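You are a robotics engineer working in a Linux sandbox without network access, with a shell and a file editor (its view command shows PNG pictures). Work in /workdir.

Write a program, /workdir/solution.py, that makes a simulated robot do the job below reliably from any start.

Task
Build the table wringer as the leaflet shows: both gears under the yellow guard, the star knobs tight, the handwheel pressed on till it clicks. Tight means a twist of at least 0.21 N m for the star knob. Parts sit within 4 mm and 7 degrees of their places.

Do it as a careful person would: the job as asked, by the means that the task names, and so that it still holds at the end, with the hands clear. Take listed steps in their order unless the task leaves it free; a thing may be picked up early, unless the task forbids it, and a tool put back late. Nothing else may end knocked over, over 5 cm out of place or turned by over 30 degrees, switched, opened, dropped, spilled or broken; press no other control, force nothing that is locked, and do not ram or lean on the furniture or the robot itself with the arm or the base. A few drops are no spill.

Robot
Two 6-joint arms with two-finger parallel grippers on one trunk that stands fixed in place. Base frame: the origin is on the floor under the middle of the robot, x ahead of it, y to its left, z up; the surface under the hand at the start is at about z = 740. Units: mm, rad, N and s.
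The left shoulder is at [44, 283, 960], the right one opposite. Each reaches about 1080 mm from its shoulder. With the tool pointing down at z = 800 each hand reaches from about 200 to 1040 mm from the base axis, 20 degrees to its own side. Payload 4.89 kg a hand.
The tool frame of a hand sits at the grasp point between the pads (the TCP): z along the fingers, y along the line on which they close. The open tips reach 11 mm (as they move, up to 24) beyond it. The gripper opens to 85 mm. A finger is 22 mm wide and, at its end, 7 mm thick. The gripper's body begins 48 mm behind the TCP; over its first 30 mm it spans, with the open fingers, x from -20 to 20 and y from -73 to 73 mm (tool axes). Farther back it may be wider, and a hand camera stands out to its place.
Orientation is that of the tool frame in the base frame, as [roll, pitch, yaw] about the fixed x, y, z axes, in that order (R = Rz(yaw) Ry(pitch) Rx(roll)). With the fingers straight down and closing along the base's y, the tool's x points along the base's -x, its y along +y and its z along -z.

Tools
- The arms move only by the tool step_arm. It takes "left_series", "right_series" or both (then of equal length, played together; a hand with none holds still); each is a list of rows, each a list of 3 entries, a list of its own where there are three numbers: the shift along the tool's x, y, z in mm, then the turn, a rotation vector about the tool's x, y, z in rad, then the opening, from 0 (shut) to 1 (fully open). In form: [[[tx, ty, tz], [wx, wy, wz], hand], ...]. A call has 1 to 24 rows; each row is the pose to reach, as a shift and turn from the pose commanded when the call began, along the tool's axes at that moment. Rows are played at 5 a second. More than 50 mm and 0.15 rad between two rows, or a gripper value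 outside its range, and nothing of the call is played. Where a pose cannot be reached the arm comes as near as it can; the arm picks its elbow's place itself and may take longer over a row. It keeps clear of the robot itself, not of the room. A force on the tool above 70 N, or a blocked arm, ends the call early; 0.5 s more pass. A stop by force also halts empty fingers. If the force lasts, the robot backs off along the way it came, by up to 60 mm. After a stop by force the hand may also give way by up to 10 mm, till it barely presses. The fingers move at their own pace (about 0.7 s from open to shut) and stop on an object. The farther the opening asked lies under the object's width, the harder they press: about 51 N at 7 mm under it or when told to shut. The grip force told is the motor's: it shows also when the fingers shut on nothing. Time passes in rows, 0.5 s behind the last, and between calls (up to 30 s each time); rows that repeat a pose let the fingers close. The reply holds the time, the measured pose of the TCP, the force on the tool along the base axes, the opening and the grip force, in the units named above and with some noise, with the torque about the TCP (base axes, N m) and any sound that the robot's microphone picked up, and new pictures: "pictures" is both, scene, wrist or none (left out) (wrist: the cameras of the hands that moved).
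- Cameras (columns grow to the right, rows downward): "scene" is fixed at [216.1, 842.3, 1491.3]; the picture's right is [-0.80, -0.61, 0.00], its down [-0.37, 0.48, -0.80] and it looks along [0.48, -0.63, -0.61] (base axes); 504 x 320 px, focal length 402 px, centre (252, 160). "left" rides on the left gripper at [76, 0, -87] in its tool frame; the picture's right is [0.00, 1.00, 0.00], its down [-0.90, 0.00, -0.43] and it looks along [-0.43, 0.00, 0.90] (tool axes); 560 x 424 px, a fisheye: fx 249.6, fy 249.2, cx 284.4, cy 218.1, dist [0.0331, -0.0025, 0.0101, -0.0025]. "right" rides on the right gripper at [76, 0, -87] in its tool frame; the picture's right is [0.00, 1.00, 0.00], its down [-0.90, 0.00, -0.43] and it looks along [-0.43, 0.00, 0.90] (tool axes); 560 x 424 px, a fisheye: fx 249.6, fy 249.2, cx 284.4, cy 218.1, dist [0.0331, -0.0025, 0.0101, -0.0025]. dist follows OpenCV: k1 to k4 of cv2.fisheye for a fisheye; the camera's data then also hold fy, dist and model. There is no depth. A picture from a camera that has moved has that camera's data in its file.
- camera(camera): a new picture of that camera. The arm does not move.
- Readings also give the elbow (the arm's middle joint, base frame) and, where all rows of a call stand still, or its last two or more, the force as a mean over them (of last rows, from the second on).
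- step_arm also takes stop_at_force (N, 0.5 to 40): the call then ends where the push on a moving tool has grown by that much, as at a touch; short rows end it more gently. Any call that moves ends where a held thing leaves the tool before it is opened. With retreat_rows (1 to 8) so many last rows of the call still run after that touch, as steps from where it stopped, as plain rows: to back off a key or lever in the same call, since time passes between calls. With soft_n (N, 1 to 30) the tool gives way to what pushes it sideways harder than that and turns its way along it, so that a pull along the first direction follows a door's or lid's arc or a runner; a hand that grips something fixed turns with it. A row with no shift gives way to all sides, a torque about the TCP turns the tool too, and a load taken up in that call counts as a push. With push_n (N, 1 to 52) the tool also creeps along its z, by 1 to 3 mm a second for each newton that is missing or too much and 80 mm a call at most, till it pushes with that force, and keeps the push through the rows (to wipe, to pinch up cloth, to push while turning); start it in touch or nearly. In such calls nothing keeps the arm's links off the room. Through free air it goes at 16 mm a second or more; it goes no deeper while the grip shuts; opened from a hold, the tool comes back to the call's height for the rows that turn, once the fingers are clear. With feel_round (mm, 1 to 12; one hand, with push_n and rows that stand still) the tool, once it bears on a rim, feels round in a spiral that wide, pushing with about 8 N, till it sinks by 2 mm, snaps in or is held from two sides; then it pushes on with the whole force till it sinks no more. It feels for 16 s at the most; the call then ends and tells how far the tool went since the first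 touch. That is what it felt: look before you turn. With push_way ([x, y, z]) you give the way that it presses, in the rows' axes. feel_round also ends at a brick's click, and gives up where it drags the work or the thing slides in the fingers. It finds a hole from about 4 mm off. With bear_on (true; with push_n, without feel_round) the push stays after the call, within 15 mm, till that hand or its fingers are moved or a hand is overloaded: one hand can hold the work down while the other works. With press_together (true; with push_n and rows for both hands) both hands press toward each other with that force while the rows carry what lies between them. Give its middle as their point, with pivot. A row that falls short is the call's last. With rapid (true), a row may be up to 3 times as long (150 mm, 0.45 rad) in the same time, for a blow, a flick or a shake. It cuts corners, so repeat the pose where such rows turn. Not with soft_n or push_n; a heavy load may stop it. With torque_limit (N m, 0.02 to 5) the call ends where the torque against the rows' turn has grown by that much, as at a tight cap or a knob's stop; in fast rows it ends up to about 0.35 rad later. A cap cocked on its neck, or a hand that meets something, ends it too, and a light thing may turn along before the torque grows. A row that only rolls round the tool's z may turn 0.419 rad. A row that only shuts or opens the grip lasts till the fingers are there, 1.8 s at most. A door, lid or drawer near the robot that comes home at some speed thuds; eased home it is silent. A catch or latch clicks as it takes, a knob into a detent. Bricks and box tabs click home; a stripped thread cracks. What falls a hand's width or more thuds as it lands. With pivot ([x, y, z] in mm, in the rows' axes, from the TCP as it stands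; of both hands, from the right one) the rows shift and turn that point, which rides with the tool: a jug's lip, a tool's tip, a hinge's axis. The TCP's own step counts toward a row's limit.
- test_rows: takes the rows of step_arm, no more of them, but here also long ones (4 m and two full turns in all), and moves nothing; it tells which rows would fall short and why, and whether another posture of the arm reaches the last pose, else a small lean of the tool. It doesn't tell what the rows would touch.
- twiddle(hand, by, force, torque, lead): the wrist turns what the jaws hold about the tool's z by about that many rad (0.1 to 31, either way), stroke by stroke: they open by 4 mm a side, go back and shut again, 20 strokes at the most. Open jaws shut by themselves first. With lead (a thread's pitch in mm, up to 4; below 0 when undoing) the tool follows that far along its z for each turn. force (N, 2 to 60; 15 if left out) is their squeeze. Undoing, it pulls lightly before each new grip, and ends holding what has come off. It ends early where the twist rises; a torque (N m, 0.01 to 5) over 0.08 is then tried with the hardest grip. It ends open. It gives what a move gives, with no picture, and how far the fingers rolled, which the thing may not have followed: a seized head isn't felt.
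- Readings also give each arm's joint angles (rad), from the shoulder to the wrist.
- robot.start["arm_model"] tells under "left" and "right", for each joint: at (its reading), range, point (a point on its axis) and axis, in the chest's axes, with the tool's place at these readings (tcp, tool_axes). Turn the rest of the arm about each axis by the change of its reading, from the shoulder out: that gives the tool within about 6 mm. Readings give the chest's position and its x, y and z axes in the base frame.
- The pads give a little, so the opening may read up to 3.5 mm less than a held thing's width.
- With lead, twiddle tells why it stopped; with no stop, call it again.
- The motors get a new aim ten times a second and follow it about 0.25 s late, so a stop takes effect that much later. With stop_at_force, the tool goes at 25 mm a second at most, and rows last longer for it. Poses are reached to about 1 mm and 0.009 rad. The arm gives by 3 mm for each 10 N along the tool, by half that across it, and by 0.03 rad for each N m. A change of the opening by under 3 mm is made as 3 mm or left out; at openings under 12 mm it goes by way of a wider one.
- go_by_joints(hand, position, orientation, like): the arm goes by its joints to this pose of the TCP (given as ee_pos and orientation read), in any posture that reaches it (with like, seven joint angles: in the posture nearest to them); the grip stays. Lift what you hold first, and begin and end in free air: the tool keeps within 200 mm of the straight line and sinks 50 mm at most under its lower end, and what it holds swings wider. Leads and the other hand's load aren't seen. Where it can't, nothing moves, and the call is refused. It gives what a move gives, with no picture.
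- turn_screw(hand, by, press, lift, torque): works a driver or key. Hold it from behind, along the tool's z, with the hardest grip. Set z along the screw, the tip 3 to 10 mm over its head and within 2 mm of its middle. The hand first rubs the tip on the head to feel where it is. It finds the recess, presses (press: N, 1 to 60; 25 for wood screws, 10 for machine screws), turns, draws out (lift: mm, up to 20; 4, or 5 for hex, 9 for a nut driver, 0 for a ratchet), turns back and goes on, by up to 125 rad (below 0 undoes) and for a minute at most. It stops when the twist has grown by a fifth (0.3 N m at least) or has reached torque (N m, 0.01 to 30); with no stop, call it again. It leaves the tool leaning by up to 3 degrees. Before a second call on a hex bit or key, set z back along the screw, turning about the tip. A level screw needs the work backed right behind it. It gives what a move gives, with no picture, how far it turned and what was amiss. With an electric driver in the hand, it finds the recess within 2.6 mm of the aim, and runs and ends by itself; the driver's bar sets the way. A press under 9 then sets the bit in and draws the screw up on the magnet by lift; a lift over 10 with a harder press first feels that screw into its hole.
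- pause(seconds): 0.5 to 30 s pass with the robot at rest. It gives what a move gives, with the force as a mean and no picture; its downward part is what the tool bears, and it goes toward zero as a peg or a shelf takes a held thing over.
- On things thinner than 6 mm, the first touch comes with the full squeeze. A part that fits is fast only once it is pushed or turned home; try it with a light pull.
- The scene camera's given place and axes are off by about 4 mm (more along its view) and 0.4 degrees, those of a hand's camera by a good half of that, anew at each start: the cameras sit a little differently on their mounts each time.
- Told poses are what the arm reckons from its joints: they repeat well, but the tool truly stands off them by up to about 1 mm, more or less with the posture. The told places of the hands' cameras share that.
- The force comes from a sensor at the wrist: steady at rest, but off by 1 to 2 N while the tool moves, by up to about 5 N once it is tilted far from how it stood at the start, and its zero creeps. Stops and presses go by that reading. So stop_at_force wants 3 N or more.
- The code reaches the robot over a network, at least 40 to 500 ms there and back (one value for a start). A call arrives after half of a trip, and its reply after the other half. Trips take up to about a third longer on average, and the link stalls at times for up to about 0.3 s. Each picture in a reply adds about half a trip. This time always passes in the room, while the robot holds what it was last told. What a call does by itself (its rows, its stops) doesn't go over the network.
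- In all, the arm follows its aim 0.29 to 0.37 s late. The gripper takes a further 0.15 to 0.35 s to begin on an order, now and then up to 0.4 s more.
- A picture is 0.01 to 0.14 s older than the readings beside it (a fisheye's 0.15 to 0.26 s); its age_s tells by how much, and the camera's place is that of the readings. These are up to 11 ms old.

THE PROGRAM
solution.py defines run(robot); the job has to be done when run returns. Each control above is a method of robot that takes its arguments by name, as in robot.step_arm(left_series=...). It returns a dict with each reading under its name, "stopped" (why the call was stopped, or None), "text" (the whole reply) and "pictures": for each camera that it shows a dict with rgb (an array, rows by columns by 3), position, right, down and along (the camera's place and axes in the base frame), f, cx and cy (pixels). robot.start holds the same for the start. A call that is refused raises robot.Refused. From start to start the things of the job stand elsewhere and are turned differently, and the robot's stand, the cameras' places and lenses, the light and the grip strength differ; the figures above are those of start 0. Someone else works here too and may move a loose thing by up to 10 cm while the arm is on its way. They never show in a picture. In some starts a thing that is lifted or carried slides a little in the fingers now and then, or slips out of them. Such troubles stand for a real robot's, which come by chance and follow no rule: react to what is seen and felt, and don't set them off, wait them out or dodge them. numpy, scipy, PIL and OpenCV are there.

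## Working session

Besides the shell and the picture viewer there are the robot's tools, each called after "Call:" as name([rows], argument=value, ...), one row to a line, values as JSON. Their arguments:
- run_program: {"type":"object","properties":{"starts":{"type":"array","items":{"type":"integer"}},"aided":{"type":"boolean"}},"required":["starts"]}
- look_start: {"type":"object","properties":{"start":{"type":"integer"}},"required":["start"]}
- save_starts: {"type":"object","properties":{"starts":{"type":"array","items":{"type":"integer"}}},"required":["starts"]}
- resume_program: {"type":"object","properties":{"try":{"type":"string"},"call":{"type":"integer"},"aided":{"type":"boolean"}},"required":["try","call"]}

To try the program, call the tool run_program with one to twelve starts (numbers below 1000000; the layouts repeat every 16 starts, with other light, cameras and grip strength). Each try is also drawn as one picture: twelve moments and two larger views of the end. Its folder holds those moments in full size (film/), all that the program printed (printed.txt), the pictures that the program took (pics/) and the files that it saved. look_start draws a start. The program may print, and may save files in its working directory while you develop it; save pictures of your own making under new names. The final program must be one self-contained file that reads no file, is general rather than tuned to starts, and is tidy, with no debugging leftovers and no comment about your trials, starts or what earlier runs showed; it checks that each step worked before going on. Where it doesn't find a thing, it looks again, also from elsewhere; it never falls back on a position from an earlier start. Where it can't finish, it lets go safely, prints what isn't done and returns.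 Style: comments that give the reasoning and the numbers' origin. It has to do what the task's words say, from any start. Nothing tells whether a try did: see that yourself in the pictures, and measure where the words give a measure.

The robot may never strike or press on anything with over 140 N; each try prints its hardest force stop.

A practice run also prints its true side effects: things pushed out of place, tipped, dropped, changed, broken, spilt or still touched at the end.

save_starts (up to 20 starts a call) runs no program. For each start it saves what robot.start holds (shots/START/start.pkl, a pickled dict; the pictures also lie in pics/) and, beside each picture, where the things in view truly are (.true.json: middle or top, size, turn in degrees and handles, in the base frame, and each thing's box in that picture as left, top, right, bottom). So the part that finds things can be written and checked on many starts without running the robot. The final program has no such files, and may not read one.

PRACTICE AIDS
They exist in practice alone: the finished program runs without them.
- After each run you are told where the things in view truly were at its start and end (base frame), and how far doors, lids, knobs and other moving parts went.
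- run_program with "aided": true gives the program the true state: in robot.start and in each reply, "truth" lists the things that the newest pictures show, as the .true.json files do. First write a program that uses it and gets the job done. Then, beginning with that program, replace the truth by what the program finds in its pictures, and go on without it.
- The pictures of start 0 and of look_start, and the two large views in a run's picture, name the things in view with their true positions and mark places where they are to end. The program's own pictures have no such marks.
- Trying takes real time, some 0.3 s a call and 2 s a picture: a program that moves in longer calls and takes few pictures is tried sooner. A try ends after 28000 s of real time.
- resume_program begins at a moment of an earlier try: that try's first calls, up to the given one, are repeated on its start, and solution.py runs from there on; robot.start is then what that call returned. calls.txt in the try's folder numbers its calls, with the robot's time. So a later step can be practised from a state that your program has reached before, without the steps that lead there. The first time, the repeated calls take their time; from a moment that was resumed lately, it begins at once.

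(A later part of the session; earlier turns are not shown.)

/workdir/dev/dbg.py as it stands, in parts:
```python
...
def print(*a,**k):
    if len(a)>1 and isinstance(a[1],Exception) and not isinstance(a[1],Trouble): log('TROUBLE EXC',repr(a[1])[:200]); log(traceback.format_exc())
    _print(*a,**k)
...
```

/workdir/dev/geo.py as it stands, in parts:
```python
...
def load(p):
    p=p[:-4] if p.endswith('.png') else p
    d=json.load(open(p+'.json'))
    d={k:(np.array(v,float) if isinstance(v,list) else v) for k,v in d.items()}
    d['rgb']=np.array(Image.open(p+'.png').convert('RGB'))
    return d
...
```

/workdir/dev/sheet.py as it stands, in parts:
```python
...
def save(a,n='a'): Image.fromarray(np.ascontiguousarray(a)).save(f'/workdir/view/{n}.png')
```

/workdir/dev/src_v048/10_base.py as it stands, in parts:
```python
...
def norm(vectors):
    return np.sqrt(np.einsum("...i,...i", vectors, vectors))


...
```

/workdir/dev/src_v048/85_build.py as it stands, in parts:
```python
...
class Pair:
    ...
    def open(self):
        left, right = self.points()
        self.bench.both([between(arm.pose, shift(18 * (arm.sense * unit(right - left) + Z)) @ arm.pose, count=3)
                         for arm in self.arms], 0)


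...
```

Call:
run_program(starts=[104,105,106,107,108,109,110,111,112,113,114,115])

```text
start 104: the program ran to its end; ended at 1516 s after 622 calls; force stops 0; side effects: none; picture: runs/048_start104/film.png
truly, at the start (base frame, mm): wringer frame middle [960.0, -125.0, 827.0], turned -85.0 degrees; drip pan middle [968.0, 266.0, 748.0], turned 7.0 degrees; bronze bearing block middle [746.0, 460.0, 750.0], turned -167.0 degrees; black pressure block middle [743.0, -379.0, 754.0], turned 82.0 degrees; red spring middle [886.0, 486.0, 750.0], turned 50.0 degrees; bronze bearing block middle [806.0, 223.0, 750.0], turned 28.0 degrees; black pressure block middle [771.0, -551.0, 754.0], turned 99.0 degrees; red spring middle [707.0, 192.0, 750.0], turned 12.0 degrees; cream roller middle [787.0, 4.0, 766.0], turned 2.0 degrees; blue roller middle [722.0, 15.0, 766.0], turned 2.0 degrees; feed board middle [911.0, -351.0, 756.0], turned 3.0 degrees; feed board middle [916.0, -441.0, 756.0], turned 3.0 degrees; yellow gear guard middle [811.0, 286.0, 784.0], turned -106.0 degrees; top bar middle [894.0, 372.0, 746.0], turned -3.0 degrees; star knob middle [882.0, 181.0, 749.0], turned -120.0 degrees; star knob middle [698.0, 284.0, 749.0], turned 60.0 degrees
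truly, at the end (base frame, mm): wringer frame middle [906.0, 43.0, 827.0], turned -88.0 degrees; drip pan middle [907.0, 28.0, 762.0], turned -88.0 degrees; bronze bearing block middle [901.0, 143.0, 786.0], turned 92.0 degrees; black pressure block middle [901.0, 143.0, 864.0], turned 92.0 degrees; red spring middle [901.0, 145.0, 879.0], turned 38.0 degrees; black pressure block middle [911.0, -88.0, 863.0], turned 92.0 degrees; red spring middle [910.0, -87.0, 879.0], turned 65.0 degrees; cream roller middle [907.0, 26.0, 804.0], turned 2.0 degrees; blue roller middle [905.0, 39.0, 840.0], turned 2.0 degrees; feed board middle [843.0, 25.0, 818.0], turned 92.0 degrees; feed board middle [969.0, 31.0, 818.0], turned 92.0 degrees; yellow gear guard middle [900.0, 169.0, 822.0], turned -87.0 degrees; top bar middle [906.0, 28.0, 896.0], turned -87.0 degrees; star knob middle [923.0, 143.0, 911.0], turned -102.0 degrees; star knob middle [890.0, -88.0, 911.0], turned -17.0 degrees; red handwheel middle [914.0, -133.0, 804.0], turned 2.0 degrees
Done: finding the parts
Done: placing the frame
Done: bronze block
Done: bronze block
Done: drip pan
Done: cream roller
Done: blue roller
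Done: black block
Done: black block
Done: spring
Trouble: the fingers missed the spring
Trouble: the spring slipped out of the hand
Done: spring
Done: guard
Done: top bar
Done: star knob
Trouble: the star knob slipped out of the hand
Done: star knob
Done: far feed board
Done: near feed board
Done: handwheel
Done: pressing the handwheel on

start 105: the program ran to its end; ended at 1183 s after 523 calls; force stops 0; side effects: none; picture: runs/048_start105/film.png
truly, at the start (base frame, mm): wringer frame middle [855.0, -108.0, 827.0], turned -94.0 degrees; drip pan middle [896.0, 275.0, 748.0], turned 174.0 degrees; bronze bearing block middle [891.0, 489.0, 750.0], turned 100.0 degrees; black pressure block middle [694.0, -294.0, 754.0], turned 77.0 degrees; red spring middle [768.0, 292.0, 750.0], turned -49.0 degrees; bronze bearing block middle [867.0, 100.0, 750.0], turned 18.0 degrees; black pressure block middle [801.0, -625.0, 754.0], turned -155.0 degrees; red spring middle [702.0, 374.0, 750.0], turned -154.0 degrees; cream roller middle [708.0, -64.0, 766.0], turned -6.0 degrees; blue roller middle [645.0, -44.0, 766.0], turned -6.0 degrees; feed board middle [971.0, -397.0, 756.0], turned 10.0 degrees; feed board middle [986.0, -486.0, 756.0], turned 10.0 degrees; yellow gear guard middle [776.0, 159.0, 784.0], turned -91.0 degrees; top bar middle [860.0, 377.0, 746.0], turned 0.0 degrees; star knob middle [755.0, 219.0, 749.0], turned 46.0 degrees; star knob middle [680.0, 147.0, 749.0], turned -154.0 degrees
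truly, at the end (base frame, mm): wringer frame middle [841.0, -34.0, 827.0], turned -92.0 degrees; drip pan middle [841.0, -49.0, 762.0], turned 88.0 degrees; bronze bearing block middle [845.0, 67.0, 786.0], turned 88.0 degrees; black pressure block middle [845.0, 66.0, 863.0], turned 88.0 degrees; black pressure block middle [837.0, -164.0, 863.0], turned -92.0 degrees; red spring middle [836.0, -164.0, 878.0], turned -157.0 degrees; cream roller middle [840.0, -50.0, 804.0], turned -2.0 degrees; blue roller middle [841.0, -37.0, 840.0], turned 178.0 degrees; feed board middle [903.0, -50.0, 818.0], turned 88.0 degrees; feed board middle [777.0, -46.0, 818.0], turned 88.0 degrees; yellow gear guard middle [845.0, 93.0, 822.0], turned -92.0 degrees; top bar middle [841.0, -49.0, 896.0], turned -92.0 degrees; star knob middle [866.0, 66.0, 911.0], turned 52.0 degrees; star knob middle [815.0, -163.0, 911.0], turned -140.0 degrees; red handwheel middle [835.0, -210.0, 804.0], turned -2.0 degrees; wheel stand middle [771.0, -359.0, 752.0], turned -82.0 degrees
Done: finding the parts
Done: placing the frame
Done: bronze block
Done: bronze block
Trouble: the fingers missed the drip pan
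Done: drip pan
Done: cream roller
Done: blue roller
Done: black block
Done: black block
Done: spring
Done: spring
Done: guard
Done: top bar
Done: star knob
Done: star knob
Done: far feed board
Done: near feed board
Done: handwheel
Done: pressing the handwheel on

start 106: the program ran to its end; ended at 1182 s after 492 calls; force stops 0; side effects: none; picture: runs/048_start106/film.png
truly, at the start (base frame, mm): wringer frame middle [879.0, -77.0, 827.0], turned -78.0 degrees; drip pan middle [825.0, 356.0, 748.0], turned 2.0 degrees; bronze bearing block middle [853.0, 211.0, 750.0], turned -15.0 degrees; black pressure block middle [740.0, -488.0, 754.0], turned -152.0 degrees; red spring middle [644.0, 401.0, 750.0], turned -52.0 degrees; bronze bearing block middle [753.0, 509.0, 750.0], turned -18.0 degrees; black pressure block middle [660.0, -362.0, 754.0], turned 77.0 degrees; red spring middle [737.0, 239.0, 750.0], turned -10.0 degrees; cream roller middle [706.0, -14.0, 766.0], turned 6.0 degrees; blue roller middle [641.0, -7.0, 766.0], turned 6.0 degrees; feed board middle [880.0, -318.0, 756.0], turned 18.0 degrees; feed board middle [907.0, -404.0, 756.0], turned 18.0 degrees; yellow gear guard middle [939.0, 195.0, 784.0], turned -155.0 degrees; top bar middle [930.0, 504.0, 746.0], turned -156.0 degrees; star knob middle [712.0, 447.0, 749.0], turned 143.0 degrees; star knob middle [647.0, 292.0, 749.0], turned -94.0 degrees
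truly, at the end (base frame, mm): wringer frame middle [829.0, 15.0, 827.0], turned -90.0 degrees; drip pan middle [828.0, 0.0, 762.0], turned 89.0 degrees; black pressure block middle [829.0, 115.0, 863.0], turned -90.0 degrees; red spring middle [827.0, -114.0, 878.0], turned -63.0 degrees; black pressure block middle [827.0, -114.0, 863.0], turned 90.0 degrees; cream roller middle [829.0, -1.0, 804.0], turned 0.0 degrees; blue roller middle [828.0, 12.0, 840.0], turned 0.0 degrees; feed board middle [891.0, 0.0, 818.0], turned 90.0 degrees; feed board middle [765.0, 1.0, 818.0], turned 90.0 degrees; yellow gear guard middle [829.0, 141.0, 822.0], turned -91.0 degrees; top bar middle [828.0, 1.0, 896.0], turned 90.0 degrees; star knob middle [806.0, -115.0, 911.0], turned 127.0 degrees; star knob middle [851.0, 115.0, 911.0], turned -63.0 degrees; red handwheel middle [828.0, -161.0, 804.0], turned 0.0 degrees; wheel stand middle [700.0, -285.0, 752.0], turned -87.0 degrees
Done: finding the parts
Done: placing the frame
Done: bronze block
Done: bronze block
Done: drip pan
Done: cream roller
Done: blue roller
Done: black block
Done: black block
Done: spring
Trouble: the spring is not where it was
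Done: spring
Done: guard
Done: top bar
Done: star knob
Done: star knob
Done: far feed board
Done: near feed board
Done: handwheel
Done: pressing the handwheel on

start 107: the program ran to its end; ended at 1181 s after 489 calls; force stops 0; side effects: none; picture: runs/048_start107/film.png
truly, at the start (base frame, mm): wringer frame middle [907.0, 82.0, 827.0], turned -104.0 degrees; drip pan middle [714.0, 391.0, 748.0], turned -14.0 degrees; bronze bearing block middle [942.0, 339.0, 750.0], turned 108.0 degrees; black pressure block middle [615.0, -291.0, 754.0], turned -131.0 degrees; red spring middle [970.0, 275.0, 750.0], turned -127.0 degrees; bronze bearing block middle [652.0, 627.0, 750.0], turned 95.0 degrees; black pressure block middle [708.0, -435.0, 754.0], turned -69.0 degrees; red spring middle [804.0, 656.0, 750.0], turned 48.0 degrees; cream roller middle [746.0, 97.0, 766.0], turned -1.0 degrees; blue roller middle [682.0, 112.0, 766.0], turned -1.0 degrees; feed board middle [934.0, -234.0, 756.0], turned 23.0 degrees; feed board middle [969.0, -317.0, 756.0], turned 23.0 degrees; yellow gear guard middle [986.0, 476.0, 784.0], turned -106.0 degrees; top bar middle [812.0, 514.0, 746.0], turned -7.0 degrees; star knob middle [621.0, 532.0, 749.0], turned -137.0 degrees; star knob middle [681.0, 303.0, 749.0], turned 121.0 degrees
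truly, at the end (base frame, mm): wringer frame middle [877.0, 89.0, 827.0], turned -94.0 degrees; drip pan middle [876.0, 74.0, 762.0], turned 85.0 degrees; black pressure block middle [884.0, 190.0, 863.0], turned -94.0 degrees; black pressure block middle [868.0, -40.0, 863.0], turned -94.0 degrees; red spring middle [870.0, -40.0, 878.0], turned -39.0 degrees; cream roller middle [877.0, 73.0, 804.0], turned -4.0 degrees; blue roller middle [876.0, 87.0, 840.0], turned -4.0 degrees; feed board middle [938.0, 70.0, 818.0], turned 86.0 degrees; feed board middle [813.0, 79.0, 818.0], turned 86.0 degrees; yellow gear guard middle [885.0, 215.0, 822.0], turned -94.0 degrees; top bar middle [875.0, 75.0, 896.0], turned -94.0 degrees; star knob middle [906.0, 187.0, 911.0], turned -143.0 degrees; star knob middle [846.0, -39.0, 911.0], turned 129.0 degrees; red handwheel middle [865.0, -86.0, 804.0], turned -4.0 degrees
Done: finding the parts
Done: placing the frame
Done: bronze block
Done: bronze block
Done: drip pan
Done: cream roller
Done: blue roller
Done: black block
Done: black block
Trouble: the spring is not where it was
Done: spring
Done: spring
Done: guard
Done: top bar
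Done: star knob
Done: star knob
Done: far feed board
Done: near feed board
Done: handwheel
Done: pressing the handwheel on

start 108: the program ran to its end; ended at 1153 s after 483 calls; force stops 0; side effects: none; picture: runs/048_start108/film.png
truly, at the start (base frame, mm): wringer frame middle [889.0, -110.0, 827.0], turned -83.0 degrees; drip pan middle [917.0, 264.0, 748.0], turned 3.0 degrees; bronze bearing block middle [823.0, 107.0, 750.0], turned 35.0 degrees; black pressure block middle [676.0, -475.0, 754.0], turned 50.0 degrees; red spring middle [769.0, 199.0, 750.0], turned -76.0 degrees; bronze bearing block middle [835.0, 344.0, 750.0], turned 152.0 degrees; black pressure block middle [667.0, -207.0, 754.0], turned 62.0 degrees; red spring middle [762.0, 245.0, 750.0], turned 62.0 degrees; cream roller middle [735.0, 21.0, 766.0], turned 3.0 degrees; blue roller middle [670.0, 31.0, 766.0], turned 3.0 degrees; feed board middle [904.0, -363.0, 756.0], turned 24.0 degrees; feed board middle [941.0, -446.0, 756.0], turned 24.0 degrees; yellow gear guard middle [1079.0, 155.0, 784.0], turned -42.0 degrees; top bar middle [829.0, 472.0, 746.0], turned -161.0 degrees; star knob middle [650.0, 234.0, 749.0], turned 179.0 degrees; star knob middle [653.0, 349.0, 749.0], turned -50.0 degrees
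truly, at the end (base frame, mm): wringer frame middle [855.0, 18.0, 827.0], turned -84.0 degrees; drip pan middle [857.0, 3.0, 762.0], turned -85.0 degrees; black pressure block middle [867.0, -112.0, 863.0], turned 96.0 degrees; red spring middle [845.0, 117.0, 878.0], turned -69.0 degrees; black pressure block middle [845.0, 118.0, 863.0], turned 96.0 degrees; red spring middle [866.0, -112.0, 878.0], turned 23.0 degrees; cream roller middle [857.0, 1.0, 804.0], turned 6.0 degrees; blue roller middle [855.0, 15.0, 840.0], turned 6.0 degrees; feed board middle [919.0, 9.0, 818.0], turned 95.0 degrees; feed board middle [794.0, -4.0, 818.0], turned 96.0 degrees; yellow gear guard middle [843.0, 143.0, 822.0], turned -85.0 degrees; top bar middle [856.0, 3.0, 896.0], turned 95.0 degrees; star knob middle [846.0, -114.0, 911.0], turned -178.0 degrees; star knob middle [867.0, 119.0, 911.0], turned -21.0 degrees; red handwheel middle [873.0, -157.0, 804.0], turned 6.0 degrees; wheel stand middle [706.0, -332.0, 752.0], turned -82.0 degrees
Done: finding the parts
Done: placing the frame
Done: bronze block
Done: bronze block
Done: drip pan
Done: cream roller
Done: blue roller
Done: black block
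Done: black block
Done: spring
Done: spring
Done: guard
Done: top bar
Done: star knob
Done: star knob
Done: far feed board
Done: near feed board
Done: handwheel
Done: pressing the handwheel on

start 109: the program ran to its end; ended at 1176 s after 480 calls; force stops 0; side effects: none; picture: runs/048_start109/film.png
truly, at the start (base frame, mm): wringer frame middle [851.0, -24.0, 827.0], turned -87.0 degrees; drip pan middle [938.0, 333.0, 748.0], turned -14.0 degrees; bronze bearing block middle [829.0, 245.0, 750.0], turned 141.0 degrees; black pressure block middle [784.0, -543.0, 754.0], turned -157.0 degrees; red spring middle [687.0, 231.0, 750.0], turned -79.0 degrees; bronze bearing block middle [1015.0, -16.0, 750.0], turned -122.0 degrees; black pressure block middle [723.0, -444.0, 754.0], turned 1.0 degrees; red spring middle [619.0, 224.0, 750.0], turned -4.0 degrees; cream roller middle [695.0, -7.0, 766.0], turned -1.0 degrees; blue roller middle [632.0, 7.0, 766.0], turned -1.0 degrees; feed board middle [937.0, -295.0, 756.0], turned 3.0 degrees; feed board middle [941.0, -385.0, 756.0], turned 3.0 degrees; yellow gear guard middle [972.0, 160.0, 784.0], turned -6.0 degrees; top bar middle [828.0, 489.0, 746.0], turned -161.0 degrees; star knob middle [769.0, 209.0, 749.0], turned 135.0 degrees; star knob middle [641.0, 531.0, 749.0], turned 71.0 degrees
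truly, at the end (base frame, mm): wringer frame middle [822.0, 14.0, 827.0], turned -91.0 degrees; drip pan middle [821.0, 0.0, 762.0], turned -91.0 degrees; bronze bearing block middle [823.0, 115.0, 786.0], turned 89.0 degrees; black pressure block middle [823.0, 115.0, 863.0], turned -91.0 degrees; black pressure block middle [820.0, -115.0, 863.0], turned 89.0 degrees; red spring middle [820.0, -115.0, 878.0], turned -49.0 degrees; cream roller middle [822.0, -2.0, 804.0], turned -1.0 degrees; blue roller middle [821.0, 10.0, 840.0], turned -1.0 degrees; feed board middle [884.0, -2.0, 818.0], turned 89.0 degrees; feed board middle [759.0, 1.0, 818.0], turned 89.0 degrees; yellow gear guard middle [823.0, 141.0, 822.0], turned -91.0 degrees; top bar middle [821.0, -1.0, 896.0], turned 89.0 degrees; star knob middle [799.0, -115.0, 911.0], turned 177.0 degrees; star knob middle [845.0, 114.0, 911.0], turned 66.0 degrees; red handwheel middle [820.0, -162.0, 804.0], turned -1.0 degrees; wheel stand middle [697.0, -267.0, 752.0], turned -91.0 degrees
Done: finding the parts
Done: placing the frame
Done: bronze block
Done: bronze block
Done: drip pan
Done: cream roller
Done: blue roller
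Done: black block
Done: black block
Done: spring
Done: spring
Done: guard
Done: top bar
Done: star knob
Done: star knob
Done: far feed board
Done: near feed board
Done: handwheel
Done: pressing the handwheel on

start 110: the program ran to its end; ended at 704 s after 275 calls; force stops 0; side effects: none; picture: runs/048_start110/film.png
truly, at the start (base frame, mm): wringer frame middle [868.0, -65.0, 827.0], turned 98.0 degrees; drip pan middle [841.0, 529.0, 748.0], turned -11.0 degrees; bronze bearing block middle [901.0, 293.0, 750.0], turned 32.0 degrees; black pressure block middle [669.0, -490.0, 754.0], turned -62.0 degrees; red spring middle [662.0, 228.0, 750.0], turned 61.0 degrees; bronze bearing block middle [804.0, 166.0, 750.0], turned 148.0 degrees; black pressure block middle [654.0, -382.0, 754.0], turned -110.0 degrees; red spring middle [625.0, 351.0, 750.0], turned 174.0 degrees; cream roller middle [716.0, 0.0, 766.0], turned -4.0 degrees; blue roller middle [653.0, 17.0, 766.0], turned -4.0 degrees; feed board middle [896.0, -308.0, 756.0], turned 21.0 degrees; feed board middle [928.0, -392.0, 756.0], turned 21.0 degrees; yellow gear guard middle [887.0, 214.0, 784.0], turned 41.0 degrees; top bar middle [838.0, 420.0, 746.0], turned -1.0 degrees; star knob middle [817.0, 251.0, 749.0], turned 174.0 degrees; star knob middle [707.0, 231.0, 749.0], turned -94.0 degrees
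truly, at the end (base frame, mm): wringer frame middle [843.0, -39.0, 827.0], turned 91.0 degrees; drip pan middle [841.0, 529.0, 748.0], turned -11.0 degrees; bronze bearing block middle [853.0, 4.0, 765.0], turned -151.0 degrees; black pressure block middle [669.0, -490.0, 754.0], turned -62.0 degrees; red spring middle [662.0, 228.0, 750.0], turned 61.0 degrees; bronze bearing block middle [802.0, 330.0, 752.0], turned -93.0 degrees; black pressure block middle [654.0, -382.0, 754.0], turned -110.0 degrees; red spring middle [625.0, 351.0, 750.0], turned 174.0 degrees; cream roller middle [716.0, 0.0, 766.0], turned -4.0 degrees; blue roller middle [653.0, 17.0, 766.0], turned -4.0 degrees; feed board middle [896.0, -308.0, 756.0], turned 21.0 degrees; feed board middle [928.0, -392.0, 756.0], turned 21.0 degrees; yellow gear guard middle [887.0, 214.0, 784.0], turned 41.0 degrees; top bar middle [838.0, 420.0, 746.0], turned -1.0 degrees; star knob middle [817.0, 251.0, 749.0], turned 174.0 degrees; star knob middle [707.0, 231.0, 749.0], turned -94.0 degrees
Done: finding the parts
Done: placing the frame
Trouble: the bronze block slipped out of the hand
Trouble: the bronze block slipped out of the hand
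Trouble: the bronze block does not go in
Trouble: the fingers missed the bronze block
Trouble: the bronze block slipped out of the hand
Trouble: the bronze block slipped out of the hand
Not done: bronze block, bronze block, drip pan, cream roller, blue roller, black block, black block, spring, spring, guard, top bar, star knob, star knob, far feed board, near feed board, handwheel, pressing the handwheel on

start 111: the program ran to its end; ended at 983 s after 475 calls; force stops 0; side effects: none; picture: runs/048_start111/film.png
truly, at the start (base frame, mm): wringer frame middle [848.0, 12.0, 827.0], turned -91.0 degrees; drip pan middle [862.0, 337.0, 748.0], turned -4.0 degrees; bronze bearing block middle [670.0, 187.0, 750.0], turned 116.0 degrees; black pressure block middle [664.0, -191.0, 754.0], turned 68.0 degrees; red spring middle [886.0, 199.0, 750.0], turned 64.0 degrees; bronze bearing block middle [993.0, 1.0, 750.0], turned 99.0 degrees; black pressure block middle [655.0, -298.0, 754.0], turned 90.0 degrees; red spring middle [767.0, 239.0, 750.0], turned 3.0 degrees; cream roller middle [721.0, -3.0, 766.0], turned 0.0 degrees; blue roller middle [657.0, 11.0, 766.0], turned 0.0 degrees; feed board middle [908.0, -341.0, 756.0], turned -21.0 degrees; feed board middle [875.0, -425.0, 756.0], turned -21.0 degrees; yellow gear guard middle [1008.0, 185.0, 784.0], turned 160.0 degrees; top bar middle [943.0, 421.0, 746.0], turned 2.0 degrees; star knob middle [775.0, 427.0, 749.0], turned -10.0 degrees; star knob middle [670.0, 361.0, 749.0], turned 160.0 degrees
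truly, at the end (base frame, mm): wringer frame middle [847.0, 12.0, 827.0], turned -91.0 degrees; drip pan middle [846.0, -2.0, 762.0], turned 89.0 degrees; black pressure block middle [849.0, 113.0, 863.0], turned 89.0 degrees; red spring middle [844.0, -118.0, 878.0], turned 107.0 degrees; black pressure block middle [845.0, -118.0, 863.0], turned 89.0 degrees; red spring middle [849.0, 112.0, 879.0], turned 5.0 degrees; cream roller middle [846.0, -4.0, 804.0], turned -1.0 degrees; blue roller middle [848.0, 8.0, 840.0], turned -1.0 degrees; feed board middle [784.0, -2.0, 818.0], turned 89.0 degrees; feed board middle [910.0, -3.0, 818.0], turned 89.0 degrees; yellow gear guard middle [848.0, 138.0, 822.0], turned -91.0 degrees; top bar middle [847.0, -2.0, 896.0], turned -91.0 degrees; star knob middle [824.0, -117.0, 911.0], turned -9.0 degrees; star knob middle [870.0, 112.0, 911.0], turned 179.0 degrees; red handwheel middle [844.0, -164.0, 804.0], turned -1.0 degrees
Done: finding the parts
Done: placing the frame
Done: bronze block
Done: bronze block
Done: drip pan
Done: cream roller
Done: blue roller
Done: black block
Done: black block
Done: spring
Done: spring
Done: guard
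Done: top bar
Done: star knob
Done: star knob
Done: far feed board
Done: near feed board
Done: handwheel
Done: pressing the handwheel on

start 112: the program ran to its end; ended at 1068 s after 480 calls; force stops 0; side effects: none; picture: runs/048_start112/film.png
truly, at the start (base frame, mm): wringer frame middle [876.0, 39.0, 827.0], turned -100.0 degrees; drip pan middle [845.0, 375.0, 748.0], turned 0.0 degrees; bronze bearing block middle [936.0, 238.0, 750.0], turned -153.0 degrees; black pressure block middle [608.0, -162.0, 754.0], turned -177.0 degrees; red spring middle [883.0, 270.0, 750.0], turned 54.0 degrees; bronze bearing block middle [650.0, 353.0, 750.0], turned -89.0 degrees; black pressure block middle [654.0, -281.0, 754.0], turned -84.0 degrees; red spring middle [682.0, 399.0, 750.0], turned 148.0 degrees; cream roller middle [701.0, 6.0, 766.0], turned 1.0 degrees; blue roller middle [637.0, 19.0, 766.0], turned 1.0 degrees; feed board middle [885.0, -272.0, 756.0], turned 13.0 degrees; feed board middle [906.0, -360.0, 756.0], turned 13.0 degrees; yellow gear guard middle [1034.0, 342.0, 784.0], turned -46.0 degrees; top bar middle [814.0, 554.0, 746.0], turned 109.0 degrees; star knob middle [648.0, 205.0, 749.0], turned -12.0 degrees; star knob middle [814.0, 261.0, 749.0], turned 115.0 degrees
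truly, at the end (base frame, mm): wringer frame middle [830.0, 40.0, 827.0], turned -91.0 degrees; drip pan middle [830.0, 25.0, 762.0], turned 88.0 degrees; black pressure block middle [832.0, 141.0, 863.0], turned -91.0 degrees; black pressure block middle [827.0, -89.0, 863.0], turned -91.0 degrees; red spring middle [826.0, -89.0, 878.0], turned 132.0 degrees; cream roller middle [831.0, 24.0, 804.0], turned -1.0 degrees; blue roller middle [829.0, 38.0, 840.0], turned -1.0 degrees; feed board middle [893.0, 25.0, 818.0], turned 89.0 degrees; feed board middle [767.0, 27.0, 818.0], turned 89.0 degrees; yellow gear guard middle [832.0, 166.0, 822.0], turned -91.0 degrees; top bar middle [830.0, 26.0, 896.0], turned -91.0 degrees; star knob middle [854.0, 140.0, 911.0], turned 29.0 degrees; star knob middle [806.0, -89.0, 911.0], turned 117.0 degrees; red handwheel middle [827.0, -136.0, 804.0], turned -1.0 degrees
Done: finding the parts
Done: placing the frame
Done: bronze block
Done: bronze block
Done: drip pan
Done: cream roller
Done: blue roller
Done: black block
Done: black block
Done: spring
Done: spring
Done: guard
Done: top bar
Done: star knob
Done: star knob
Done: far feed board
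Done: near feed board
Done: handwheel
Done: pressing the handwheel on

start 113: the program ran to its end; ended at 1253 s after 549 calls; force stops 0; side effects: none; picture: runs/048_start113/film.png
truly, at the start (base frame, mm): wringer frame middle [947.0, 87.0, 827.0], turned -84.0 degrees; drip pan middle [911.0, 349.0, 748.0], turned -2.0 degrees; bronze bearing block middle [858.0, 614.0, 750.0], turned 127.0 degrees; black pressure block middle [738.0, -425.0, 754.0], turned -90.0 degrees; red spring middle [884.0, 274.0, 750.0], turned 158.0 degrees; bronze bearing block middle [682.0, 223.0, 750.0], turned -94.0 degrees; black pressure block middle [870.0, -148.0, 754.0], turned -165.0 degrees; red spring middle [801.0, 285.0, 750.0], turned -180.0 degrees; cream roller middle [796.0, 14.0, 766.0], turned 5.0 degrees; blue roller middle [731.0, 23.0, 766.0], turned 5.0 degrees; feed board middle [1024.0, -293.0, 756.0], turned -35.0 degrees; feed board middle [972.0, -367.0, 756.0], turned -35.0 degrees; yellow gear guard middle [782.0, 209.0, 784.0], turned 115.0 degrees; top bar middle [956.0, 475.0, 746.0], turned 6.0 degrees; star knob middle [737.0, 307.0, 749.0], turned 77.0 degrees; star knob middle [778.0, 480.0, 749.0], turned -175.0 degrees
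truly, at the end (base frame, mm): wringer frame middle [909.0, 90.0, 827.0], turned -84.0 degrees; drip pan middle [910.0, 75.0, 762.0], turned 95.0 degrees; black pressure block middle [898.0, 189.0, 863.0], turned -84.0 degrees; red spring middle [921.0, -39.0, 879.0], turned -178.0 degrees; bronze bearing block middle [923.0, -39.0, 786.0], turned -84.0 degrees; black pressure block middle [922.0, -39.0, 863.0], turned 96.0 degrees; red spring middle [898.0, 188.0, 879.0], turned -171.0 degrees; cream roller middle [911.0, 73.0, 804.0], turned 6.0 degrees; blue roller middle [909.0, 86.0, 840.0], turned 6.0 degrees; feed board middle [847.0, 68.0, 818.0], turned 96.0 degrees; feed board middle [973.0, 82.0, 818.0], turned 96.0 degrees; yellow gear guard middle [895.0, 214.0, 822.0], turned -84.0 degrees; top bar middle [910.0, 75.0, 896.0], turned -84.0 degrees; star knob middle [901.0, -42.0, 911.0], turned 86.0 degrees; star knob middle [920.0, 191.0, 911.0], turned -179.0 degrees; red handwheel middle [928.0, -85.0, 804.0], turned 6.0 degrees
Done: finding the parts
Done: placing the frame
Trouble: the fingers missed the bronze block
Done: bronze block
Done: bronze block
Done: drip pan
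Done: cream roller
Done: blue roller
Done: black block
Done: black block
Done: spring
Done: spring
Done: guard
Done: top bar
Done: star knob
Done: star knob
Done: far feed board
Done: near feed board
Trouble: the handwheel slipped out of the hand
Done: handwheel
Done: pressing the handwheel on

start 114: the program ran to its end; ended at 1173 s after 526 calls; force stops 0; side effects: none; picture: runs/048_start114/film.png
truly, at the start (base frame, mm): wringer frame middle [860.0, -75.0, 827.0], turned 85.0 degrees; drip pan middle [969.0, 273.0, 748.0], turned 159.0 degrees; bronze bearing block middle [775.0, 238.0, 750.0], turned 34.0 degrees; black pressure block middle [810.0, -477.0, 754.0], turned -162.0 degrees; red spring middle [648.0, 188.0, 750.0], turned -172.0 degrees; bronze bearing block middle [1042.0, 161.0, 750.0], turned -121.0 degrees; black pressure block middle [749.0, -344.0, 754.0], turned -146.0 degrees; red spring middle [725.0, 234.0, 750.0], turned -38.0 degrees; cream roller middle [717.0, -6.0, 766.0], turned 5.0 degrees; blue roller middle [652.0, 1.0, 766.0], turned 5.0 degrees; feed board middle [896.0, -314.0, 756.0], turned -3.0 degrees; feed board middle [892.0, -404.0, 756.0], turned -3.0 degrees; yellow gear guard middle [712.0, 309.0, 784.0], turned 24.0 degrees; top bar middle [935.0, 474.0, 746.0], turned 0.0 degrees; star knob middle [800.0, 310.0, 749.0], turned 77.0 degrees; star knob middle [655.0, 384.0, 749.0], turned -43.0 degrees
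truly, at the end (base frame, mm): wringer frame middle [837.0, 37.0, 827.0], turned 88.0 degrees; drip pan middle [838.0, 52.0, 762.0], turned -92.0 degrees; bronze bearing block middle [842.0, 167.0, 786.0], turned 88.0 degrees; black pressure block middle [833.0, -63.0, 863.0], turned -92.0 degrees; red spring middle [832.0, -63.0, 878.0], turned 138.0 degrees; black pressure block middle [842.0, 167.0, 863.0], turned 88.0 degrees; cream roller middle [838.0, 54.0, 804.0], turned -2.0 degrees; blue roller middle [837.0, 40.0, 840.0], turned -2.0 degrees; feed board middle [774.0, 54.0, 818.0], turned 88.0 degrees; feed board middle [900.0, 50.0, 818.0], turned 88.0 degrees; yellow gear guard middle [833.0, -89.0, 822.0], turned 88.0 degrees; top bar middle [837.0, 53.0, 896.0], turned -92.0 degrees; star knob middle [863.0, 166.0, 911.0], turned 100.0 degrees; star knob middle [812.0, -62.0, 911.0], turned -60.0 degrees; red handwheel middle [844.0, 213.0, 804.0], turned -2.0 degrees; wheel stand middle [682.0, -217.0, 752.0], turned -94.0 degrees
Done: finding the parts
Done: placing the frame
Done: bronze block
Done: bronze block
Done: drip pan
Done: cream roller
Done: blue roller
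Done: black block
Done: black block
Done: spring
Done: spring
Trouble: the guard slipped out of the hand
Done: guard
Done: top bar
Done: star knob
Done: star knob
Done: far feed board
Done: near feed board
Done: handwheel
Done: pressing the handwheel on

start 115: the program ran to its end; ended at 1010 s after 485 calls; force stops 0; side effects: none; picture: runs/048_start115/film.png
truly, at the start (base frame, mm): wringer frame middle [923.0, 6.0, 827.0], turned -107.0 degrees; drip pan middle [1007.0, 275.0, 748.0], turned 177.0 degrees; bronze bearing block middle [654.0, 156.0, 750.0], turned 164.0 degrees; black pressure block middle [958.0, -236.0, 754.0], turned -141.0 degrees; red spring middle [709.0, 497.0, 750.0], turned 7.0 degrees; bronze bearing block middle [653.0, 348.0, 750.0], turned -42.0 degrees; black pressure block middle [635.0, -380.0, 754.0], turned 153.0 degrees; red spring middle [716.0, 262.0, 750.0], turned -119.0 degrees; cream roller middle [726.0, -39.0, 766.0], turned -1.0 degrees; blue roller middle [662.0, -24.0, 766.0], turned -1.0 degrees; feed board middle [773.0, -365.0, 756.0], turned 27.0 degrees; feed board middle [813.0, -445.0, 756.0], turned 27.0 degrees; yellow gear guard middle [860.0, 215.0, 784.0], turned -137.0 degrees; top bar middle [908.0, 398.0, 746.0], turned 2.0 degrees; star knob middle [725.0, 435.0, 749.0], turned -20.0 degrees; star knob middle [855.0, 543.0, 749.0], turned 5.0 degrees
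truly, at the end (base frame, mm): wringer frame middle [852.0, 15.0, 827.0], turned -92.0 degrees; drip pan middle [852.0, 0.0, 762.0], turned 88.0 degrees; black pressure block middle [847.0, -115.0, 863.0], turned -92.0 degrees; red spring middle [854.0, 115.0, 879.0], turned -9.0 degrees; black pressure block middle [855.0, 115.0, 863.0], turned 88.0 degrees; red spring middle [846.0, -115.0, 878.0], turned -159.0 degrees; cream roller middle [850.0, -2.0, 804.0], turned -2.0 degrees; blue roller middle [852.0, 10.0, 840.0], turned -2.0 degrees; feed board middle [788.0, 1.0, 818.0], turned 88.0 degrees; feed board middle [914.0, -3.0, 818.0], turned 88.0 degrees; yellow gear guard middle [856.0, 140.0, 822.0], turned -91.0 degrees; top bar middle [851.0, 0.0, 896.0], turned -91.0 degrees; star knob middle [826.0, -115.0, 911.0], turned -26.0 degrees; star knob middle [876.0, 114.0, 911.0], turned 6.0 degrees; red handwheel middle [846.0, -161.0, 804.0], turned -2.0 degrees; board rest middle [793.0, -405.0, 746.0], turned -63.0 degrees
Done: finding the parts
Done: placing the frame
Done: bronze block
Done: bronze block
Done: drip pan
Done: cream roller
Done: blue roller
Done: black block
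Done: black block
Done: spring
Done: spring
Done: guard
Done: top bar
Done: star knob
Done: star knob
Done: far feed board
Done: near feed board
Done: handwheel
Done: pressing the handwheel on
```

```bash
cd /workdir; md5sum solution.py; ls runs/048_start110; ls runs/048_start110/pics | grep png | tr '\n' ' '; echo; awk '{printf "%s:%s ", $1, substr($4,1,4)}' runs/048_start110/calls.txt | cut -c1-2600
```

```text
dfeefc2879d077ddd70c4270d24b9092  solution.py
calls.txt
film
film.png
pics
printed.txt
solution.py
000_left.png 000_right.png 000_scene.png 004_left.png 006_left.png 010_right.png 013_right.png 017_right.png 020_right.png 022_right.png 025_right.png 027_right.png 030_right.png 034_left.png 036_left.png 039_left.png 041_left.png 044_left.png 046_left.png 052_right.png 057_left.png 063_left.png 064_right.png 071_left.png 072_right.png 076_left.png 089_left.png 091_left.png 095_right.png 097_right.png 099_right.png 102_right.png 105_left.png 109_right.png 111_right.png 115_left.png 119_left.png 131_left.png 133_left.png 137_right.png 139_right.png 143_left.png 145_left.png 148_right.png 152_left.png 159_left.png 168_right.png 173_left.png 176_right.png 179_right.png 186_right.png 197_right.png 206_right.png 224_left.png 226_left.png 229_right.png 231_right.png 234_left.png 237_left.png 239_left.png 243_right.png 253_left.png 255_left.png 258_right.png 260_right.png 264_left.png 266_left.png 270_right.png 274_left.png 285_left.png 287_left.png 290_right.png 292_right.png 296_left.png 298_left.png 302_right.png 306_left.png 
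1:step 2:step 3:came 4:step 5:came 6:step 7:step 8:came 9:step 10:came 11:step 12:step 13:came 14:step 15:came 16:step 17:came 18:step 19:came 20:step 21:came 22:step 23:came 24:step 25:step 26:came 27:step 28:came 29:step 30:came 31:step 32:came 33:step 34:came 35:step 36:came 37:step 38:step 39:step 40:came 41:step 42:step 43:step 44:came 45:step 46:step 47:step 48:came 49:came 50:step 51:step 52:step 53:step 54:step 55:came 56:came 57:step 58:step 59:came 60:step 61:step 62:step 63:step 64:step 65:paus 66:step 67:step 68:step 69:step 70:came 71:step 72:came 73:step 74:step 75:came 76:step 77:came 78:step 79:came 80:step 81:came 82:step 83:step 84:came 85:step 86:step 87:came 88:step 89:came 90:step 91:step 92:came 93:step 94:step 95:came 96:step 97:step 98:step 99:step 100:step 101:paus 102:step 103:step 104:step 105:step 106:came 107:step 108:came 109:step 110:step 111:came 112:step 113:came 114:step 115:step 116:came 117:step 118:came 119:step 120:step 121:came 122:step 123:step 124:came 125:step 126:step 127:step 128:step 129:step 130:step 131:came 132:step 133:step 134:step 135:step 136:step 137:step 138:step 139:came 140:step 141:step 142:step 143:came 144:step 145:step 146:came 147:step 148:came 149:step 150:step 151:step 152:step 153:step 154:step 155:came 156:step 157:step 158:step 159:step 160:step 161:step 162:step 163:step 164:step 165:came 166:step 167:step 168:step 169:step 170:step 171:step 172:step 173:came 174:step 175:step 176:step 177:step 178:step 179:step 180:step 181:step 182:step 183:step 184:step 185:step 186:step 187:step 188:step 189:came 190:step 191:came 192:step 193:step 194:came 195:step 196:came 197:step 198:step 199:came 200:step 201:came 202:step 203:came 204:step 205:step 206:step 207:came 208:step 209:step 210:step 211:step 212:step 213:step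 214:step 215:step 216:came 217:step 218:came 219:step 220:step 221:came 222:step 223:came 224:step 225:step 226:came 227:step 228:came 229:step 230:step 231:step 232:came 233:step 234:step 235:step 236:came 237:step 238:step 239:step 240:step 241:paus 242:step 243:step 244:step 245:step 246:came 247:step 248:came 249:step 250:step 251:came 252:step 253:came 254:step 255:step 256:came 257:step 258:came 259:step 260:step 261:step 262:came 263:step 264:step 265:step 266:came 267:step 268:step 269:step 270:step 271:step 272:paus 273:step 274:step 275:step 
```

View /workdir/runs/048_start110/film.png

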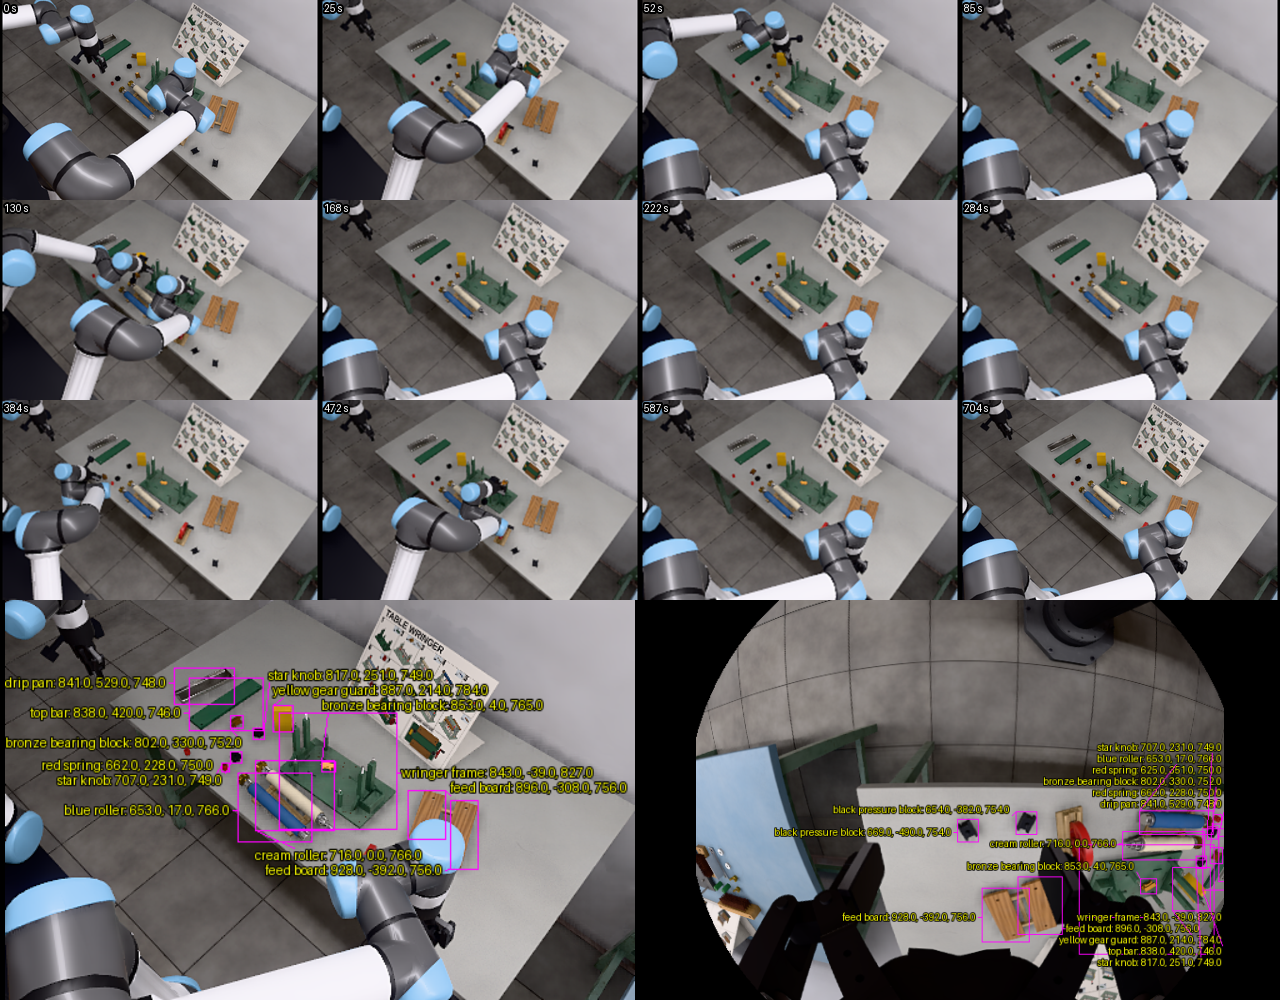

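```bash
cd /workdir/dev; cat > pc.py <<'E'
# pc.py run numbers [half]: crops round the fingertips of a run's own pictures
import sys,glob,numpy as np,cv2
from PIL import Image
ims=[]; h=int(sys.argv[3]) if len(sys.argv)>3 else 110
for n in sys.argv[2].split(','):
    run,n=n.split(':') if ':' in n else (sys.argv[1],n)
    f=glob.glob(f'/workdir/runs/{run}/pics/{int(n):03d}_*.png')[0]; a=np.array(Image.open(f).convert('RGB'))
    a=cv2.resize(cv2.getRectSubPix(a,(2*h,2*h),(284,min(255,424-h))),(400,400),interpolation=cv2.INTER_CUBIC)[::-1,::-1]
    a=(255*(a/255.)**.75).astype(np.uint8).copy(); cv2.putText(a,f.split('/')[-1][:-4],(5,20),0,.6,(255,255,0),2); ims.append(a)
while len(ims)%4: ims.append(0*ims[0])
Image.fromarray(np.vstack([np.hstack(ims[i:i+4]) for i in range(0,len(ims),4)])).save('/workdir/view/a.png')
E
python pc.py 048_start110 76,119,152,159,179,186,197,206,243,274,306
```

```text
(no output)
```

View /workdir/view/a.png

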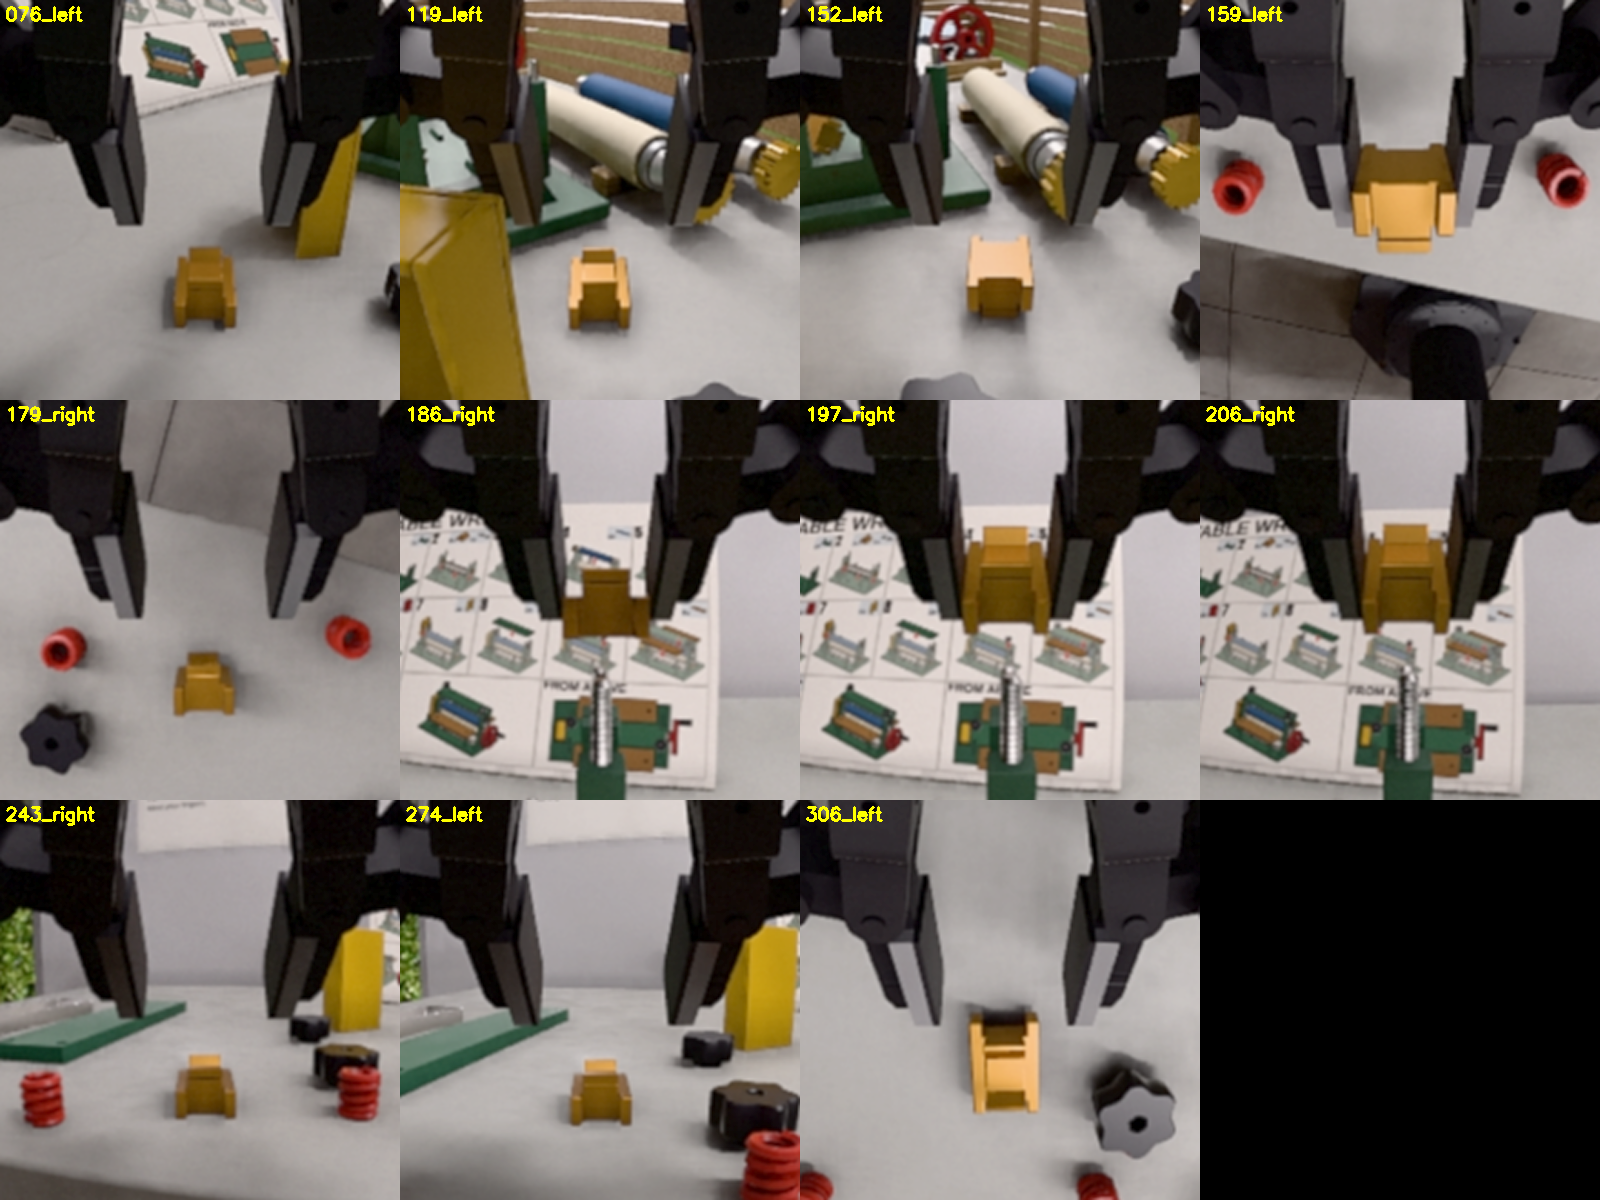

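```bash
cd /workdir/dev; cat > t.py <<'E'
import glob,json,numpy as np
for s in 104,105,106,107,113:
    fs=sorted(glob.glob(f'/workdir/runs/048_start{s}/pics/*.json'),key=lambda f:int(f.split('/')[-1].split('_')[0]))[3:]
    P=[np.array(json.load(open(f))['position']) for f in fs]; n=[f.split('/')[-1][:3] for f in fs]
    for i in range(5,len(fs)):
        if np.linalg.norm(P[i]-P[0])<6: print(s,'before',n[i-1],'then',n[i:i+10])
E
python t.py; grep -h "^Trouble" ../runs/04[012]_*/printed.txt | sed -E 's/(bronze block|black block|spring|drip pan|star knob|top bar|guard|feed board|handwheel|(blue|cream) roller)/X/' | sort | uniq -c
```

```text
104 before 267 then ['275', '277', '280', '283', '286', '288', '291', '294', '304', '306']
104 before 294 then ['304', '306', '309', '312', '315', '317', '320', '324', '330', '336']
104 before 442 then ['453', '455', '458', '461', '464', '466', '469', '471', '478', '486']
105 before 139 then ['148', '150', '153', '156', '159', '161', '165', '167', '174', '184']
106 before 225 then ['228', '230', '233', '236', '239', '241', '245', '250', '256', '263']
107 before 208 then ['211', '213', '217', '219', '222', '224', '227', '229', '235', '242']
113 before 107 then ['116', '118', '122', '124', '128', '130', '132', '135', '141', '148']
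113 before 533 then ['544', '546', '549', '551', '553', '556', '558', '560', '568', '569']
     45 Trouble: dropped on purpose
     11 Trouble: no grip brings a X to its place
      3 Trouble: the X does not go in
      3 Trouble: the X fell from between the hands
     21 Trouble: the X is not where it was
      1 Trouble: the X met something as it was put down
     19 Trouble: the X slipped out of the hand
     23 Trouble: the X was not found again
      7 Trouble: the fingers missed the X
```

```bash
cd /workdir/dev; python pc.py x 048_start104:267,048_start105:139,048_start106:225,048_start107:208,048_start104:294,048_start105:167,048_start113:107,048_start113:135 150
```

```text
(no output)
```

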